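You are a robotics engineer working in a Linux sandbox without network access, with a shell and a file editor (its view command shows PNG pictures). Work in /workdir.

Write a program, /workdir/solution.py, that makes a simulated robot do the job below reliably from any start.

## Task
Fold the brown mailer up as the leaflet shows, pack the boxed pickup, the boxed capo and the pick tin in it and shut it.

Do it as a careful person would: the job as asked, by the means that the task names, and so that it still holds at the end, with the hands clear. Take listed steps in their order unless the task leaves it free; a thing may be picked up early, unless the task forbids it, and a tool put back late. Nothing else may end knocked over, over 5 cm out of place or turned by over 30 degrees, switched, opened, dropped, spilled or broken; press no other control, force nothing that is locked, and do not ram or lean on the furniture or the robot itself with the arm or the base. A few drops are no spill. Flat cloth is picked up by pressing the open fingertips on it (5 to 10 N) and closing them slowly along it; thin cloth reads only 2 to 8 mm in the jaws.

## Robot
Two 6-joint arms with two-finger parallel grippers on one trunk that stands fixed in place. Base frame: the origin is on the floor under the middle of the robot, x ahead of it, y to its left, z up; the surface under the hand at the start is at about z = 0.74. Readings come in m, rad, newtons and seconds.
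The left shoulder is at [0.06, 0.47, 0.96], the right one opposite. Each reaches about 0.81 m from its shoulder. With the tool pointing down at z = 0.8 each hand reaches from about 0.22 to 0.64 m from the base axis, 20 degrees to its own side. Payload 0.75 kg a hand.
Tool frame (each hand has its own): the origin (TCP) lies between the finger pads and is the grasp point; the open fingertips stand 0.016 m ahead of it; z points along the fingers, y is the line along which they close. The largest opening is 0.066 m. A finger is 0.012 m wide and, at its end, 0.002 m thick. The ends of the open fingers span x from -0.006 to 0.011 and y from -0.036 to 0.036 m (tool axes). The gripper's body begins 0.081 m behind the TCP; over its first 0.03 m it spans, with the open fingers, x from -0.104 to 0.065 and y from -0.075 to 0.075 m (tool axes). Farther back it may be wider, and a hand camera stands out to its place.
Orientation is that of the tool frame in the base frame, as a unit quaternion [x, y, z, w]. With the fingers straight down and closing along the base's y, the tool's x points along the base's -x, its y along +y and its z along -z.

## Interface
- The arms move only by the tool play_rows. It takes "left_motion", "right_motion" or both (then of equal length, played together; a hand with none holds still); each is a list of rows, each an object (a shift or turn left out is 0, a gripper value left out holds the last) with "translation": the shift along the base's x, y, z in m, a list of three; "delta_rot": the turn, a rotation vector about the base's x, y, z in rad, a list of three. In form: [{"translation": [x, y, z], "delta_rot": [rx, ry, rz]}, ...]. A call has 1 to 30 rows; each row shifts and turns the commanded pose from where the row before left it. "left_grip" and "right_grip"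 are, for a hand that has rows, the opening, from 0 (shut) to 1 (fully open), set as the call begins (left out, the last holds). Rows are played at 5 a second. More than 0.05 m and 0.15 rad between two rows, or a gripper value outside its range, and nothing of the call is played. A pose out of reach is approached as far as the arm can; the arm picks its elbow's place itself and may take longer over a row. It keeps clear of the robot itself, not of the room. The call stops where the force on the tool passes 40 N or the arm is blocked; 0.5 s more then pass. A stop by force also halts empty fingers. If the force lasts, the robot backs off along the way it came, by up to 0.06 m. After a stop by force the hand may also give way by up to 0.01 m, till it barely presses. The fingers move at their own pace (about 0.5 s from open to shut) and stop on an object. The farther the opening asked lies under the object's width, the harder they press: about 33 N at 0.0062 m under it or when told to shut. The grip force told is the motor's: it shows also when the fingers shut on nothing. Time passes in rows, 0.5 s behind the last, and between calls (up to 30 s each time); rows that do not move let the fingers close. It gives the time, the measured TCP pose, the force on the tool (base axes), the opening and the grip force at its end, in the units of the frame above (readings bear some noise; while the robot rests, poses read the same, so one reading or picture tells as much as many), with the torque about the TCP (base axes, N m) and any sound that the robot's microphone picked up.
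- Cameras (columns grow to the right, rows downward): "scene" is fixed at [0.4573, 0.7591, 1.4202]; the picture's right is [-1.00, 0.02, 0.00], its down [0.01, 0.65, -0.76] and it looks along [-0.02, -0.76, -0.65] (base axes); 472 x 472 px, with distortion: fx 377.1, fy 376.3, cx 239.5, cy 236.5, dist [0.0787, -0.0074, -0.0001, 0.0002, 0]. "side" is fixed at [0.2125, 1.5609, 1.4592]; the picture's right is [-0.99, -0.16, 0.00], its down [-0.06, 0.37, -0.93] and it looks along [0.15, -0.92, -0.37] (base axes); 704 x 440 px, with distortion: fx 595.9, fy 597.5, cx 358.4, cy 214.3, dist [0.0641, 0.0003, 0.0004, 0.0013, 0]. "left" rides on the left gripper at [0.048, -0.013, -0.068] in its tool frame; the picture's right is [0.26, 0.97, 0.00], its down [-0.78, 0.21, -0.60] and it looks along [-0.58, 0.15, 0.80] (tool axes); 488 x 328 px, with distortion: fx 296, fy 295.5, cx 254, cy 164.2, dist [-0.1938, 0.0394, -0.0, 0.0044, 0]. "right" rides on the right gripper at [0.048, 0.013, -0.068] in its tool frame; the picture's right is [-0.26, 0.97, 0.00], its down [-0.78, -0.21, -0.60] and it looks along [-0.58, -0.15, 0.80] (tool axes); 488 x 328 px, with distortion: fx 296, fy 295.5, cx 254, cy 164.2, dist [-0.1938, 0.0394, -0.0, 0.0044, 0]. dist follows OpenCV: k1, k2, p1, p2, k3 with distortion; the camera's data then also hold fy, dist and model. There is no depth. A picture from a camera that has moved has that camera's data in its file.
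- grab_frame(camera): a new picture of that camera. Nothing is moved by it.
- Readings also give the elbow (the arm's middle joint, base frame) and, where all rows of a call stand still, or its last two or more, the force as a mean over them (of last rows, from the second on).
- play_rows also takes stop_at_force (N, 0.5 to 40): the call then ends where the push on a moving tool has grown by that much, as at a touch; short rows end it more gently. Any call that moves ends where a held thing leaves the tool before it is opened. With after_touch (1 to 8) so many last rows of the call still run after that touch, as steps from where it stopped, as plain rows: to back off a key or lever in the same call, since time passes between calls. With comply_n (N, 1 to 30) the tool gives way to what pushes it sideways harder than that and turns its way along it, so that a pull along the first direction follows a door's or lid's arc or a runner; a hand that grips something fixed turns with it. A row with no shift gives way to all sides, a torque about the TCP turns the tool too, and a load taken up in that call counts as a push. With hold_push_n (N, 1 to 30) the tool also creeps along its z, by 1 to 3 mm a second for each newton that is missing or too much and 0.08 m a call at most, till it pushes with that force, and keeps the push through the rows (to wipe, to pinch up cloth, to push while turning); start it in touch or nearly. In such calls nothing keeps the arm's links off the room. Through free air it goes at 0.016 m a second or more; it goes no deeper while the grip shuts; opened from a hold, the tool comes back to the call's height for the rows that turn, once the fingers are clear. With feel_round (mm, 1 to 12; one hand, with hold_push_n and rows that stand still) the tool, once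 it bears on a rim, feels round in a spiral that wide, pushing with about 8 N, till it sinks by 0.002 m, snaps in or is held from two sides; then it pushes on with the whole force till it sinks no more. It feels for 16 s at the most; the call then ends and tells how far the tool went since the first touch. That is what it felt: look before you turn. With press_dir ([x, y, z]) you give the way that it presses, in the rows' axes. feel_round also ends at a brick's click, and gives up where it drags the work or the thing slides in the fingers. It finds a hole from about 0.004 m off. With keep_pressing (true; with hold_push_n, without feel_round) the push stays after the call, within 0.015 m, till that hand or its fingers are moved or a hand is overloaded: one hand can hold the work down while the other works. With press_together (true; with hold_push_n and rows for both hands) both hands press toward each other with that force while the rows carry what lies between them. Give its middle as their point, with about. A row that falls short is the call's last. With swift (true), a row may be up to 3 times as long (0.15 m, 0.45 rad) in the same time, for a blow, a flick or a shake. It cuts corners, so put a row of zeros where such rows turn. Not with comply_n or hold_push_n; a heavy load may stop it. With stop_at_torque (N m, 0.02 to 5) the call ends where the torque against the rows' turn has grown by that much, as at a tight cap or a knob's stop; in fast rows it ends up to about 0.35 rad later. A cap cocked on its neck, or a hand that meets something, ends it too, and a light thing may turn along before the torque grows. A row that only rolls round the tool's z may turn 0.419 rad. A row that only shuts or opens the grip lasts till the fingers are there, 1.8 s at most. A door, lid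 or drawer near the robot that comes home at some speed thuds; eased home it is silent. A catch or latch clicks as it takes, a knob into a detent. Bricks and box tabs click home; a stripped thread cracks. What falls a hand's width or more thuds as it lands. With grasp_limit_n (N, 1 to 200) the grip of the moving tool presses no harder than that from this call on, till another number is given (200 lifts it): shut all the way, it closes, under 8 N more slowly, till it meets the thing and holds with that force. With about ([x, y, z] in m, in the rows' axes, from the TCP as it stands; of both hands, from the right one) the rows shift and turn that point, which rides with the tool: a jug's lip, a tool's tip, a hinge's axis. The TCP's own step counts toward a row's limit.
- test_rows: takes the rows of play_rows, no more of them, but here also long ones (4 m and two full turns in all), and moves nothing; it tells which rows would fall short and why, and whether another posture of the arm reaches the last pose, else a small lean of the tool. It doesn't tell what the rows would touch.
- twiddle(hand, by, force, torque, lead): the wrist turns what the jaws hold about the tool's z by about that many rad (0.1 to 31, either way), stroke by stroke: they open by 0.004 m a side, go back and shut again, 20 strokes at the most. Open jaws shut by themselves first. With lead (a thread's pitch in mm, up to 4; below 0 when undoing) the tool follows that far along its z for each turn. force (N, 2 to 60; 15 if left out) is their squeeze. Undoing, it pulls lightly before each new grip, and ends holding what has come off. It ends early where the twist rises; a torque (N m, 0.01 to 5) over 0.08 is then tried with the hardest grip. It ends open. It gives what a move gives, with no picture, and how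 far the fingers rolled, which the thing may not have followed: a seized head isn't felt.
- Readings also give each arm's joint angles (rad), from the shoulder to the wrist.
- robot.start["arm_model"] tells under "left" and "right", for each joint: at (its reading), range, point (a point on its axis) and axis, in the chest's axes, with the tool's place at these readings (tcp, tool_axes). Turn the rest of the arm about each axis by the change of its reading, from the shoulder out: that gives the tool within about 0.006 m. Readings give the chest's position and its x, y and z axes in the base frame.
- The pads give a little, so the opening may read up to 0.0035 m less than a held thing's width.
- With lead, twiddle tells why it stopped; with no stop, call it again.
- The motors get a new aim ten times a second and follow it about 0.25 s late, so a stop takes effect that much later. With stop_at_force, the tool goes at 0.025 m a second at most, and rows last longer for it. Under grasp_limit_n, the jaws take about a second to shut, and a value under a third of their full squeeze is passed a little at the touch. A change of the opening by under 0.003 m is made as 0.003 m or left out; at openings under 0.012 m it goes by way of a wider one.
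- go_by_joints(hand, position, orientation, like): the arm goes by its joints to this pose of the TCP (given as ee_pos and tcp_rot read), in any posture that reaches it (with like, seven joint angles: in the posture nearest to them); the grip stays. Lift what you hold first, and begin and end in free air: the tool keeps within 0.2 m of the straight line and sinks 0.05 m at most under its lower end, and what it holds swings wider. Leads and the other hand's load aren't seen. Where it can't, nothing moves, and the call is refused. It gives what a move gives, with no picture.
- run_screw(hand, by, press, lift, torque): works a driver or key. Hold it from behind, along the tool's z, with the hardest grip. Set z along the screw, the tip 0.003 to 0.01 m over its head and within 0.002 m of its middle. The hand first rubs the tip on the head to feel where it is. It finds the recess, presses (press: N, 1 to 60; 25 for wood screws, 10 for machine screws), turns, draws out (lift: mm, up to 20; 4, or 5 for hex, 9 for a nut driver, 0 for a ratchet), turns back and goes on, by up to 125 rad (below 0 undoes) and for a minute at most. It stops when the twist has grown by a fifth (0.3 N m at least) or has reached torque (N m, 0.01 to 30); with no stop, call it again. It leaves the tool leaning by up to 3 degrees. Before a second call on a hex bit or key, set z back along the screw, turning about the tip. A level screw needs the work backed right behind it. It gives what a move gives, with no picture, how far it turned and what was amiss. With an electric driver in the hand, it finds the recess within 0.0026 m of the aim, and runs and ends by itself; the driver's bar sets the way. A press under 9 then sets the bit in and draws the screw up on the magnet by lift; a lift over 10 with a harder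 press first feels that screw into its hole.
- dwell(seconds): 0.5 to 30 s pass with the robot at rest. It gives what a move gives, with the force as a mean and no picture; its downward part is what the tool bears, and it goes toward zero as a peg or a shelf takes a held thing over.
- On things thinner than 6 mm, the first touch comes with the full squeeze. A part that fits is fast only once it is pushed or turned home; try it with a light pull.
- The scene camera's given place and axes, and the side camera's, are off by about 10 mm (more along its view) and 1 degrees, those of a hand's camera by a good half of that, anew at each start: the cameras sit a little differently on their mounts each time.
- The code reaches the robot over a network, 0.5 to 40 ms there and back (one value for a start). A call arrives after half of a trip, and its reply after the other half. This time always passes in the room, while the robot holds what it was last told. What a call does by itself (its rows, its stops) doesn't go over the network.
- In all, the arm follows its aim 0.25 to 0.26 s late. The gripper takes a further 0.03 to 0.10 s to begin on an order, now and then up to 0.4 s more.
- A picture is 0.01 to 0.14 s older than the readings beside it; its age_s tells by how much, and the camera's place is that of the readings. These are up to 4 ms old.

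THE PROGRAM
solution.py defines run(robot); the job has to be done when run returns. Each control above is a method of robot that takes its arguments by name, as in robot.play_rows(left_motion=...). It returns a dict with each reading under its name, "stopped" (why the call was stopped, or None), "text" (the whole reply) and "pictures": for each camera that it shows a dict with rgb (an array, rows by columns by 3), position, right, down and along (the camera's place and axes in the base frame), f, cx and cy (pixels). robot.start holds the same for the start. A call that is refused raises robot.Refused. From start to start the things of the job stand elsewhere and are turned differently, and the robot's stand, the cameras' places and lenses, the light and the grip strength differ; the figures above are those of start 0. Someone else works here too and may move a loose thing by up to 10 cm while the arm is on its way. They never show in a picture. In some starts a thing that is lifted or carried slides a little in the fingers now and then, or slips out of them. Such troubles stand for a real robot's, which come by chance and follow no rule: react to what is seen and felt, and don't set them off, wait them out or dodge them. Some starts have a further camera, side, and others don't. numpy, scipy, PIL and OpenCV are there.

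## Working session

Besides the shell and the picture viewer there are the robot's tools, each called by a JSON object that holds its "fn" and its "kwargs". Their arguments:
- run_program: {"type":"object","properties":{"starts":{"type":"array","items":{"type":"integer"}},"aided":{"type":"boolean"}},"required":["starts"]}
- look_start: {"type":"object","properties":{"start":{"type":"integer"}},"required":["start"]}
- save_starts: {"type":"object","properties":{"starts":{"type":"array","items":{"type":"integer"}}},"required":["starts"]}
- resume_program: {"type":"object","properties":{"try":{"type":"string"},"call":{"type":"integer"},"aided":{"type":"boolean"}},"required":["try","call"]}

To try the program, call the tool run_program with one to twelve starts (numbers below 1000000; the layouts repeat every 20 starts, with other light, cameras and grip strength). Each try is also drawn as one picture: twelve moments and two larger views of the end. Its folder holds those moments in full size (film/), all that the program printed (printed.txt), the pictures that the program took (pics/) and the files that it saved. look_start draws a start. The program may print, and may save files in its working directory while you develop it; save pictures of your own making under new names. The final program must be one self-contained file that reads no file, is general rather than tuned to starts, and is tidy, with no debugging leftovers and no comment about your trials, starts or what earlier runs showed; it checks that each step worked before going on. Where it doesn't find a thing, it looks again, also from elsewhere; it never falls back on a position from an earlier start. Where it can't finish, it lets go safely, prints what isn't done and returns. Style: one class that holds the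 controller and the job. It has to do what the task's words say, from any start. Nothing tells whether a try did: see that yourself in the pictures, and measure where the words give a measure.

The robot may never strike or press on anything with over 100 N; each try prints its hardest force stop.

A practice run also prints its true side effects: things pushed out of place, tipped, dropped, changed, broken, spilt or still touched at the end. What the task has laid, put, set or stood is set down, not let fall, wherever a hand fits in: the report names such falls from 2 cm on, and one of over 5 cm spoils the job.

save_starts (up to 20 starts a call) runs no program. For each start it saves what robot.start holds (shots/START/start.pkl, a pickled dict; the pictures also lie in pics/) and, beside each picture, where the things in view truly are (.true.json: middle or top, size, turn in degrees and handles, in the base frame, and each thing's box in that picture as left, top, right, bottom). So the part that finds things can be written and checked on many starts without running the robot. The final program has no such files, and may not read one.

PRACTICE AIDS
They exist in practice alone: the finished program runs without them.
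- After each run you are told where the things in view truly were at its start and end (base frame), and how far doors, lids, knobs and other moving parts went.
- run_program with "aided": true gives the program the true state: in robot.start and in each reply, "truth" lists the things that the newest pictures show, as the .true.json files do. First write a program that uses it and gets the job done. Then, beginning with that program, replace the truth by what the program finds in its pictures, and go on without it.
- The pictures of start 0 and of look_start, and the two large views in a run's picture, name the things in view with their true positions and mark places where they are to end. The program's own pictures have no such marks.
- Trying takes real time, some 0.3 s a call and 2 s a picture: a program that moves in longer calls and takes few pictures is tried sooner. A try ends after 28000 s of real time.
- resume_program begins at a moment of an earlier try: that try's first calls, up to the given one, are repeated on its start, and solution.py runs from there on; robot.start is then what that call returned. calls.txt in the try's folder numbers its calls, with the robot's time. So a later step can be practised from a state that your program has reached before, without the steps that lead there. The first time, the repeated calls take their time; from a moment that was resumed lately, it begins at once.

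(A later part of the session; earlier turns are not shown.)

```bash
cd /workdir && wc -l src/* && cat mk.sh && cat src/c_ops.py
```

```text
  149 src/a2_sight.py
  227 src/a_head.py
  387 src/b2_see.py
  259 src/b_arm.py
  465 src/c_ops.py
  300 src/d_job.py
 1787 total
(cat src/a_head.py src/a2_sight.py src/b_arm.py src/b2_see.py src/c_ops.py src/d_job.py d2/devsub.py; echo "$1") > solution.py

    # ---- holding and moving the mailer

    def touch_down(self, hand, pose, within=13):
        """Lower the hand past a pose until something holds it up; gives the pose where that is."""
        for depth in np.arange(-1, within, 1.3):
            before = self.tip(hand)[2, 3]
            self.move(hand, shift(-depth * UP) @ pose, step=3)
            above = self.tip(hand)[2, 3] - self.goal[hand][2, 3]
            if above > 1.5 and before - self.tip(hand)[2, 3] < 0.6:
                return shift(above * UP) @ self.goal[hand]
        raise Trouble(f'the {hand} hand touched nothing')

    def hold(self, hand, pose, force):
        """Press on the card with the shut fingertips, harder and harder until a force is read."""
        self.travel(hand, shift(14 * UP) @ pose, grip=0)
        pose = self.touch_down(hand, shift(UP) @ pose, 20)
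        for push in np.arange(0.55 * force, force + 8, 2):
            self.move(hand, pose, push=-push * UP, least=3)
            if self.reading[hand + '_contact_force'][2] > force - 1.5:
                break

    def let_go(self, hand, grip=None, back=50):
        lift = 0 if hand in self.pinching else 8
        self.pinching.discard(hand)
        self.move(hand, shift(lift * UP) @ self.goal[hand], push=(0, 0, 0), grip=grip, least=2)
        way = [self.goal[hand] @ shift(0, 0, -far) for far in np.linspace(0, back, 5)[1:]]
        self.move(hand, *(pose for pose in way if self.slack(hand, pose[None]) > BEYOND_REACH), step=20)

    def on_panel(self, panel, grip, folds=None):
        """The pose of a hand that has this grip on a panel, with some folds changed."""
        return self.box @ panel_poses({**self.folds, **(folds or {})})[panel] @ grip

    def pinch(self, hand, pose, wide=46, back=40):
        self.travel(hand, pose @ shift(0, 0, -back), grip=wide)
        self.move(hand, pose, step=10)
        self.move(hand, grip=0, least=4)
        self.peek('pinch', hand)  #DEV
        if self.width(hand) < 0.8:
            raise Trouble(f'the {hand} hand missed the card')
        self.pinching.add(hand)

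    def turn(self, hand, panel, fold, angle, step=7):
        """Change a fold with a hand that has pinched a panel."""
        grip = inverse(self.on_panel(panel, np.eye(4))) @ self.goal[hand]
        angles = np.linspace(self.folds[fold], angle, int(abs(angle - self.folds[fold]) / step) + 2)[1:]
        way = {angle: self.on_panel(panel, grip, {fold: angle}) for angle in angles}
        self.unsure.add(fold)
        try:
            self.move(hand, *way.values(), turn=7.5)
        finally:
            self.folds[fold] = min(way, key=lambda angle: np.linalg.norm(turn_between(way[angle], self.goal[hand])))

    def slide(self, spot, pose_for):
        """Take the mailer to a spot with the hands that hold it; once it has walls, it keeps off the goods while it turns."""
        start, spot = spot_of(self.box), np.array(spot)
        count = int(max(abs(spot - start) / (12, 12, 3)) * (3 if self.packed else 1)) + 1
        bow = Y * abs(spot - start)[2] / 4 * bool(self.folds['back'])
        boxes = [on_table(*(start + part * (spot - start) + np.sin(np.pi * part) * bow)) for part in np.linspace(0, 1, count + 1)]
        try:
            self.move_hands({hand: [place(box) for box in boxes[1:]] for hand, place in pose_for.items()})
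        finally:
            self.box = min(boxes, key=lambda box: sum(np.linalg.norm(place(box) - self.goal[hand]) for hand, place in pose_for.items()))

    def carry(self, hand, spot):
        grip = inverse(self.box) @ self.goal[hand]
        self.slide(spot, {hand: lambda box: box @ grip})

    def pitch(self, angle, about):
        """Tip the blank by its pinched ear, about a line across it."""
        self.move('left', self.box @ spin(X, angle, (0, about, 0)) @ inverse(self.box) @ self.goal['left'], step=4, least=2)

    def easy_pose(self, hand, point):
        """A pose at a point that leans toward the hand's shoulder as much as its reach needs."""
        x, y, _ = self.shoulder[hand] - point
        bearing = np.degrees(np.arctan2(y, x))
        return hand_pose(point, bearing, np.clip((np.hypot(x, y) - 490) / 5, 0, 48), bearing)

    def drag(self, spot):
        """Move the flat blank with the fingertips of both hands, set wide apart; or with those of one, if only one reaches it."""
        ways = np.swapaxes(apply(on_table(*np.linspace(spot_of(self.box), spot, 3).T), DRAG_POINTS), 0, 1)
        reached = {hand: [way for way in ways if way[:, 0].min() > 238
                          and self.slack(hand, np.array([self.easy_pose(hand, point) for point in way])) > 0.06] for hand in HANDS}
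        pairs = [dict(zip(HANDS, pair)) for pair in itertools.product(*reached.values()) if (pair[0] - pair[1])[:, 1].min() > 170]
        choices = pairs or [{hand: way} for hand in HANDS for way in reached[hand]]
        if not choices:
            raise Trouble('the blank is out of reach')
        middle, points = apply(self.box, (0, 50, 0)), {}
        chosen = min(choices, key=lambda choice: np.linalg.norm(np.mean([way[0] for way in choice.values()], 0) - middle)
                     + abs(np.ptp([way[0, 1] for way in choice.values()]) - 280))
        for hand, way in chosen.items():
            self.hold(hand, self.easy_pose(hand, way[0]), 10)
            points[hand] = apply(inverse(self.box), self.goal[hand][:3, 3])
        for hand, way in chosen.items():
            self.move(hand, push=self.push[hand] + 3 * (way[1] - way[0]) / max(np.linalg.norm(way[1] - way[0]), 6))
        self.slide(spot, {hand: lambda box, hand=hand: self.easy_pose(hand, apply(box, points[hand])) for hand in points})
        for hand in points:
            self.let_go(hand)

    # ---- folding a panel up from the table

    def close_lightly(self, hand, pose, width, force):
        """Make a small move while the jaws close with a light force, and wait until they are still."""
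        before = self.width(hand)
        self.move(hand, pose, step=2, grip=width, squeeze=force)
        while before - self.width(hand) > 0.6:
            before = self.width(hand)
            self.wait(0.5)

    def lift_edge(self, hand, finger, length, enough, force):
        """Lead the fingertip up with the edge that it bears on, easing the squeeze lest the panel buckle; tells if it came along."""
        width, lift = self.width(hand), 0
        off = self.goal[hand] @ inverse(finger(3, length, EDGE_TILT, width))
        for angle in np.arange(5.5, enough + 3, 2.5):
            pose = shift(lift * UP) @ off @ finger(angle, length, EDGE_TILT + max(0, angle - 20) / 3, width)
            self.close_lightly(hand, pose, width - 11, force * min(1, 26 / angle))
            lift = 0.6 * self.shortfall(hand)[2] + 0.4 * lift
            self.line.append(f'{angle:.0f}:{self.now.get(self.watch, 0):.0f}/{self.width(hand):.0f}/{self.reading[hand + "_gripper_force"]:.1f}')  #DEV
            closed = width - self.width(hand)
            slipped = closed > 8 and self.reading[hand + '_gripper_force'] < 0.7
            if slipped or cos_sin(angle)[0] - closed / 2 / length < cos_sin(enough)[0]:
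                break
        self.move(hand, grip=OPEN, least=2)
        self.move(hand, finger(angle, length + 10, 15, OPEN), finger(10, length + 10, 15, OPEN), step=10)
        self.peek('caught', hand)  #DEV
        return not slipped

    def catch_edge(self, hand, finger, length, enough):
        """Bend a flat panel past its springy range by the friction of one fingertip, which the jaws keep on its edge."""
        for attempt, force in enumerate((3.5, 4, 3)):
            outside = finger(0, length + 5, EDGE_TILT, OPEN)
            self.travel(hand, shift(9 * UP) @ outside, height=15 if attempt else 90, grip=OPEN)
            self.box = shift(UP * (self.touch_down(hand, outside) - outside)[2, 3]) @ self.box
            for rise in np.arange(-1.5, 4.5, 0.8):
                self.close_lightly(hand, shift(rise * UP) @ finger(0, length, EDGE_TILT, OPEN), 20, force)
            inward = (finger(0, 0, 0) - finger(0, 1, 0))[:3, 3]
            slid = (self.tip(hand) - finger(0, length, EDGE_TILT, self.width(hand)))[:3, 3] @ inward
            self.line.append(f'slid{slid:.1f}')  #DEV
            if slid > 10:
                raise Trouble('the edge is not where it was seen')
            if self.lift_edge(hand, finger, length, enough, force):
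                self.box = shift((slid - 1) * inward) @ self.box
                return
        raise Trouble('the edge did not come up')

    def finger_at(self, panel, along, camera):
        """A function that puts the outer finger at an angle and a radius from a flat panel's crease."""
        _, point, way, _ = PANELS[panel]
        frame = shift(*np.add(point, along), 0) @ spin(UP, np.degrees(np.arctan2(way[1], way[0])))
        self.watch = panel  #DEV

        def finger(angle, radius, tilt, width=36):
            place = spin(Y, -angle) @ shift(radius, 0, 0) @ spin(Y, angle + tilt)
            return self.box @ frame @ place @ shift(-width / 2, 0, 0) @ hand_pose((0, 0, 0), camera)

        return finger

    def push_over(self, hand, finger, length, top, tilt, lean, seconds, first, deep=21):
        """Push a panel up from its raised edge and over to a top angle, so that it comes to rest upright."""
        angles = np.linspace(first, 90 - tilt, 10)
        depths = np.clip(0.6 * length * cos_sin(angles)[1] / cos_sin(tilt)[0], 7, np.interp(angles, (62, 82), (21, deep)))
        self.move(hand, *(finger(angle, length, tilt) @ shift(0, 0, depth) for angle, depth in zip(angles, depths)), step=2.5)
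        self.peek('up', hand)  #DEV
        sweep = [finger(angle, length - deep, np.interp(angle, (90, 125), (tilt, lean))) for angle in np.linspace(95 - tilt, top - 4, 10)]
        self.move(hand, *sweep, step=7)
        self.peek('top', hand)  #DEV
        self.wait(seconds)
        self.move(hand, *sweep[::-1], shift(30 * UP) @ finger(65, length - 5, 24), step=12)
        self.peek('free', hand)  #DEV

    def fold_flat(self, hand, panel, along, length, camera, top, lean, seconds):
        """Fold up a flap. A side wall is pushed low down, or it might bend at the second of its twin creases."""
        tilt, deep, width = (8, 29, 54) if 'top' in panel else (24, 21, 36)
        finger = functools.partial(self.finger_at(panel, along, camera), width=width)
        first = np.clip(self.folds[panel] - 10, 0, 45)
        self.unsure.add(panel)
        if self.folds[panel] < 7:
            self.catch_edge(hand, self.finger_at(panel, along, camera), length, 40 if 'top' in panel else 29)
            self.move(hand, finger(5, length + 20, tilt), grip=width, step=8)
        else:
            self.travel(hand, finger(first + 5, length + 20, tilt), grip=width)
        self.move(hand, finger(first + 1.5, length + 5, tilt), step=4)
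        self.push_over(hand, finger, length, top, tilt, lean, seconds, first + 8, deep)
        self.folds[panel] = 96 if 'top' in panel else 91

    # ---- folding what stands

    def swing(self, hand, panel, grip, top, seconds, folds=None, rest=85):
        """Pinch a panel and fold it to a top angle, so that it comes to rest square."""
        self.pinch(hand, self.on_panel(panel, grip), wide=40)
        self.folds.update(folds or {})
        try:
            self.turn(hand, panel, panel, top)
        except Trouble:
            self.folds[panel] = SPRING_BACK * (self.folds[panel] - 11)
            self.unsure.discard(panel)
            raise
        self.peek('top', hand)  #DEV
        self.wait(seconds)
        if self.width(hand) < 0.8 or np.linalg.norm(self.shortfall(hand)) > 20:
            raise Trouble(f'the {panel} did not fold')
        self.turn(hand, panel, panel, rest)
        self.unsure.discard(panel)
        self.let_go(hand, 25)
        self.peek('free', hand)  #DEV

    def raise_outer(self, hand, slant):
        """Crease an outer wall by drawing its hooked inner wall inward."""
        side, panels = SIDE[hand], (hand + ' outer', hand + ' top')
        grip = grip_at(216 * side, 8, 90 + 90 * side, side) @ spin(Y, -slant)

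        def poses(start, end):
            return [self.on_panel(hand + ' inner', grip, dict(zip(panels, angles))) for angles in np.linspace(start, end, 10)]

        way = poses([self.folds[panel] for panel in panels], (74, 36))
        self.pinch(hand, way[0])
        self.unsure |= set(panels)
        self.move(hand, *way[1:], push=-1.5 * side * self.box[:3, 0])
        self.peek('raised', hand)  #DEV
        self.wait(5)
        self.move(hand, *poses((74, 36), (42, 70))[1:], push=(0, 0, 0))
        self.let_go(hand, 40)
        self.folds.update(zip(panels, (36, 80)))

    def straddle(self, hand, slant, angle, tilt, radius, width):
        """Open jaws over a side wall, of which the outer finger bears on the wall."""
        side = SIDE[hand]
        wall = self.box @ shift(0, 2.2 * slant - 64, 0) @ spin(UP, 90 - 90 * side) @ shift(103.2, 0, CARD / 2) @ spin(Y, -angle)
        touch = 69.2 if angle + tilt < 90 else radius
        return (wall @ shift(touch, 0, -CARD / 2) @ spin(Y, angle + tilt) @ shift(-width / 2, 0, radius - touch)
                @ hand_pose((0, 0, 0), -90 * side) @ spin(Y, -slant))

    def roll(self, hand, slant):
        first = self.folds[hand + ' outer']
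        entry = self.straddle(hand, slant, first - 6, 55, 58, OPEN)
        self.travel(hand, entry @ shift(0, 0, -45), grip=OPEN)
        self.move(hand, entry, step=8)
        self.unsure |= {hand + ' outer', hand + ' top'}
        self.peek('straddle', hand)  #DEV
        self.move(hand, *(self.straddle(hand, slant, angle, np.interp(angle, (55, 90), (55, 42)), 55, OPEN)
                          for angle in np.linspace(first, 90, 10)), step=6, push=-2 * SIDE[hand] * self.box[:3, 0])
        self.peek('upright', hand)  #DEV
        for tilt, radius, width in ((22, 55, OPEN), (10, 55, 56), (3, 46, 50), (3, 35, 46), (3, 27, 41), (3, 24, 32), (0, 24, 25)):
            self.move(hand, self.straddle(hand, slant, 90, tilt, radius, width), grip=width, step=4, turn=4)
        self.peek('rolled', hand)  #DEV
        self.latch(hand, self.straddle(hand, slant, 90, 0, self.tip(hand)[2, 3] - self.box[2, 3] - CARD / 2, 14))
        self.folds.update({hand + ' outer': 90, hand + ' top': 82, hand + ' inner': 98})
        self.unsure -= {hand + ' outer', hand + ' top'}

    def latch(self, hand, pose):
        """Squeeze the inner wall home in pulses, for its tabs drag on the floor; between them the jaws slide lower."""
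        self.clicks = 0
        for pulse in range(15):
            self.move(hand, pose, grip=0, least=3, push=(0, 0, 0))
            self.peek('shut', hand)  #DEV
            if self.width(hand) < 5:
                raise Trouble('the side wall is not in the jaws')
            if self.width(hand) < 9.5:
                if self.tabs_click(hand) or self.stays_rolled(hand):
                    self.move(hand, grip=0, least=3)
                    self.pinching.add(hand)
                    self.peek('latched', hand)  #DEV
                    return
                continue
            if self.width(hand) > 14:
                self.move(hand, spin(self.box[:3, 1], min(7 + pulse / 2, 11) * SIDE[hand], pose[:3, 3]) @ pose, turn=3)
                self.peek('rock', hand)  #DEV
            self.move(hand, grip=0, squeeze=5, least=3)
            self.move(hand, pose, turn=3)
            if pulse > 2 and self.width(hand) > 17 and pose[2, 3] > self.box[2, 3] + 25:
                self.move(hand, push=-11 * UP, least=3)
                pose = shift((self.tip(hand) - pose)[2, 3] * UP) @ pose
                self.move(hand, pose, push=(0, 0, 0))
            self.peek('light', hand)  #DEV
        raise Trouble('the inner wall did not come home')

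    def tabs_click(self, hand):
        """Bear down on a pinched side wall; tells whether its tabs have clicked into the floor."""
        pose = self.goal[hand]
        self.move(hand, grip=0, squeeze=5, least=4)
        self.move(hand, grip=0, squeeze=20, least=3)
        with contextlib.suppress(Trouble):
            for force in range(8, 27, 2):
                self.move(hand, push=-force * UP, least=3)
                self.peek(f'f{force}', hand)  #DEV
                if self.clicks and force > 14:
                    break
        self.move(hand, pose, push=(0, 0, 0), least=2)
        return self.clicks > 0

    def stays_rolled(self, hand):
        """Open the jaws and feel whether the inner wall has sprung away from the outer one."""
        self.move(hand, grip=26, least=4)
        self.close_lightly(hand, self.goal[hand], 0, 3)
        self.peek('felt', hand)  #DEV
        return self.width(hand) < 11

    def hold_wall(self, hand):
        self.pinch(hand, self.straddle(hand, 33, 90, 0, 42, 10), wide=44, back=55)

    def hold_front(self, hand, x, slant):
        bearing = 90 - 90 * SIDE[hand]
        self.pinch(hand, self.box @ hand_pose((x * SIDE[hand], -60, 50), bearing, slant, bearing), wide=30, back=32)
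        self.box = self.box @ shift(0, apply(inverse(self.box), self.tip(hand)[:3, 3])[1] + 61, 0)

    # ---- packing

    def goods_grip(self, item, width):
        """A slanted grip across a thing that lies at a pose, rolled only as far as the arm's reach makes necessary."""
        grips = {(camera, roll): item @ shift(0, 0, max(7, 3 + (width / 2 + 4) * abs(cos_sin(roll)[1]))) @ spin(X, roll)
                 @ hand_pose((0, 0, 0), camera, PACK_SLANT, camera + 180) for camera in (0, 180) for roll in range(-18, 19, 3)}
        slacks = {key: self.slack('right', np.array([grip, shift(35 * UP) @ grip])) for key, grip in grips.items()}
        best = max(grips, key=lambda key: min(slacks[key], 0.04) + slacks[key] / 1000 - abs(key[1]) / 5000 - (key[1] / 18) ** 6 / 8)
        return grips[best] if slacks[best] > BEYOND_REACH + 0.02 else None

    def shove(self, top, by):
        """Slide a thing with the right fingertips on its top."""
        self.hold('right', self.easy_pose('right', top), 8)
        self.move('right', shift(by) @ self.goal['right'], step=5)
        self.let_go('right')

    def make_room(self, name, item, size):
        """Slide aside another of the goods, if it lies so near that no finger fits between."""
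        beside = np.array([[apply(item, (x, side * (size[1] / 2 + y), 17)) for x, y in grid((-36, 6), (36, 42), 6)] for side in (-1, 1)])
        view, mask = self.peer(np.vstack(beside), (200, 300)), 0
        for other in list(GOODS)[list(GOODS).index(name) + 1:]:
            mask = mask | self.tinted(view, *GOODS[other][1])
        taken = sample(cv2.dilate(1.0 * mask + np.zeros_like(view['brightness']), disc(7)), self.pixels_of(view, beside)) > 0.5
        side = taken.sum(1).argmax()
        self.line.append(f'room {taken.sum(1)}')  #DEV
        if taken[side].sum() > 45:
            self.shove(beside[side, taken[side]].mean(0), (side - 0.5) * 40 * item[:3, 1])

    def pick(self, name, item, size):
        grip = self.goods_grip(item, size[1])
        if grip is None:
            self.shove(apply(item, size[2] * UP), 30 * unit((self.shoulder['right'] - item[:3, 3]) * (1, 1, 0)))
            raise Trouble(f'the {name} was out of reach')
        self.travel('right', shift(40 * UP) @ grip, grip=OPEN)
        view = self.snap('right')
        if self.share_of(view, cv2.dilate(self.tinted(view, *GOODS[name][1]), np.ones((21, 21))),
                         apply(item, (BLOCK * size)[BLOCK[:, 2] > 0])) < 0.6:
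            raise Trouble(f'the {name} is no longer there')
        rolled = abs(grip[2, 1]) > 0.15
        self.move('right', grip, step=8, grip=min(OPEN, size[1] + 12) if rolled else None)
        low = self.touch_down('right', shift(-3 * UP) @ grip, 20)
        if (low - grip)[2, 3] > 4:
            self.let_go('right')
            self.make_room(name, item, size)
            raise Trouble(f'something is in the way beside the {name}')
        if not rolled:
            self.move('right', shift(4.5 * UP) @ low)
        self.move('right', grip=0, squeeze=14, least=6)
        self.pinching.add('right')
        self.picked = low, size[1]
        self.move('right', shift(25 * UP) @ grip, step=8)
        self.peek('picked', 'right')  #DEV
        self.check_held(name, size)

    def check_held(self, name, size):
        if abs(self.width('right') - size[1]) > 6:
            raise Trouble(f'the {name} is not in the hand')

    def set_down(self, pose):
        """Lower what the right hand holds until it stands, and leave it there."""
        self.move('right', shift(6 * UP) @ pose, step=10)
        self.move('right', self.touch_down('right', pose))
        self.pinching.discard('right')
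        self.picked = None
        self.move('right', grip=min(self.width('right') + 8, OPEN), least=2)
        self.peek('placed', 'right')  #DEV
        self.move('right', shift(85 * UP) @ self.goal['right'], step=12)

    def place(self, name, size):
        x = GOODS[name][2]
        grip = shift(x, 5, CARD + 7) @ spin(Y, -x / 7) @ hand_pose((0, 0, 0), 90, PACK_SLANT, -90)
        self.travel('right', shift(85 * UP) @ self.box @ grip, height=115)
        self.check_held(name, size)
        self.look('left')
        self.park('left')
        if not self.lies_at(PACK_SPOT, (25, 25, 8)):
            raise Trouble('the mailer has moved')
        self.move('right', shift(85 * UP) @ self.box @ grip, step=10)
        self.check_held(name, size)
        self.peek('over', 'right')  #DEV
        self.set_down(self.box @ grip)
        self.packed = True

    # ---- shutting

    def wing_pusher(self, hand, angle, slant=28):
        """Open jaws beside the standing lid, of which the front finger bears on a wing."""
        side = SIDE[hand]
        point = apply(panel_poses({**self.folds, hand + ' wing': angle})[hand + ' wing'], (140 * side, 192, -1))
        return self.box @ hand_pose(point + (0, OPEN / 2, 0), 90 - 90 * side, 90 - slant, 90 - 90 * side)

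    def fold_wing(self, hand):
        """Push a wing round with one finger, then squeeze it toward the lid, so that it comes to rest just past square."""
        sweep = [self.wing_pusher(hand, angle) for angle in np.linspace(-25, 120, 14)]
        self.travel(hand, sweep[0], height=170, grip=OPEN)
        self.unsure.add(hand + ' wing')
        for pose in sweep[1:]:
            self.move(hand, pose, step=6, push=np.clip(self.push[hand] + 0.12 * self.shortfall(hand) * (1, 1, 0), -7, 7))
            self.line.append(f'{self.now.get(hand + " wing", 0):.0f}/{np.linalg.norm(self.push[hand]):.1f}/{np.linalg.norm(self.shortfall(hand)):.0f}')  #DEV
        self.peek('swept', hand)  #DEV
        blocked = np.linalg.norm(self.shortfall(hand)) > 15
        if not blocked:
            for width, deeper in ((44, 7), (26, 12), (14, 15)):
                self.move(hand, shift(-deeper * SIDE[hand] * self.box[:3, 0]) @ sweep[-1], grip=width, step=3, push=(0, 0, 0))
            self.peek('top', hand)  #DEV
            self.wait(8)
        self.move(hand, *sweep[:7:-1], sweep[8] @ shift(0, 0, -45), grip=OPEN, step=8, push=(0, 0, 0))
        if blocked:
            raise Trouble(f'the {hand} wing did not fold')
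        self.folds[hand + ' wing'] = 96
        self.unsure.discard(hand + ' wing')
        self.peek('free', hand)  #DEV

    def over_lid(self, point, tilt, finger, width):
        """Jaws across the lid's front crease, with the front (-1) or the rear (1) fingertip at a point."""
        return (self.box @ shift(point) @ spin(X, tilt) @ shift(0, -finger * width / 2, 0)
                @ hand_pose((0, 0, 0), 180, SHUT_SLANT, 180))

    def lid_points(self, lid, tuck):
        poses = panel_poses({**self.folds, 'lid': lid, 'tuck': tuck})
        return apply(poses['tuck'], (-15, 289, 0)), apply(poses['lid'], (-15, 211, 0))

    def tuck_in(self, hand, narrow):
        """Bow the lid by its tuck flap, and squeeze the flap in behind the front wall."""
        first, rest = self.folds['lid'], self.folds['tuck']
        self.travel(hand, self.over_lid(self.lid_points(first, rest - 20)[0], 0, -1, 62), height=250, grip=62)
        self.unsure |= {'lid', 'tuck'}
        for lid, tuck, width in ((0, rest, 62), (5, 82, 62), (10, 99, 56), (18, 103, 46),
                                 (30, 108, narrow), (42, 111, narrow), (55, 112, narrow), (68, 112, narrow)):
            lid = max(lid + min(first, 0) * max(1 - lid / 42, 0), first)
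            tilt = max(0, lid + tuck / 2 - 90)
            self.move(hand, self.over_lid(self.lid_points(lid, tuck)[0], tilt, -1, width), grip=width, step=4, turn=4)
            self.folds.update(lid=lid, tuck=tuck)
            self.peek(f'{lid:.0f},{tuck:.0f},{width:.0f}', hand)  #DEV
            if self.shortfall(hand)[2] < -15:
                self.folds['tuck'] = rest
                raise Trouble('the lid does not come down')

    def press_lid(self, hand):
        """Press the lid home with the rear fingertip while the front one lets the flap go; tells whether it got there."""
        for lid, tilt, width in ((73, 24, 46), (78, 12, 56), (84, 7, OPEN), (91, 5, OPEN)):
            self.move(hand, self.over_lid(self.lid_points(lid, 90)[1], tilt, 1, width), grip=width, step=4, turn=4)
            self.peek(f'{lid}', hand)  #DEV
        self.move(hand, push=-8 * UP, least=4)
        self.peek('pressed', hand)  #DEV
        self.wait(15)
        gap = -self.shortfall(hand)[2]
        self.let_go(hand)
        self.peek('free', hand)  #DEV
        return gap < 7

    def reopen(self, hand):
        """Bend a half shut lid back by its flap, so that it stands upright again."""
        self.pinch(hand, self.on_panel('tuck', TUCK_GRIP), wide=40)
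        self.turn(hand, 'tuck', 'lid', -35)
        self.peek('bent back', hand)  #DEV
        self.wait(8)
        self.turn(hand, 'tuck', 'lid', 0)
        self.let_go(hand, 25)
        self.peek('reopened', hand)  #DEV
```

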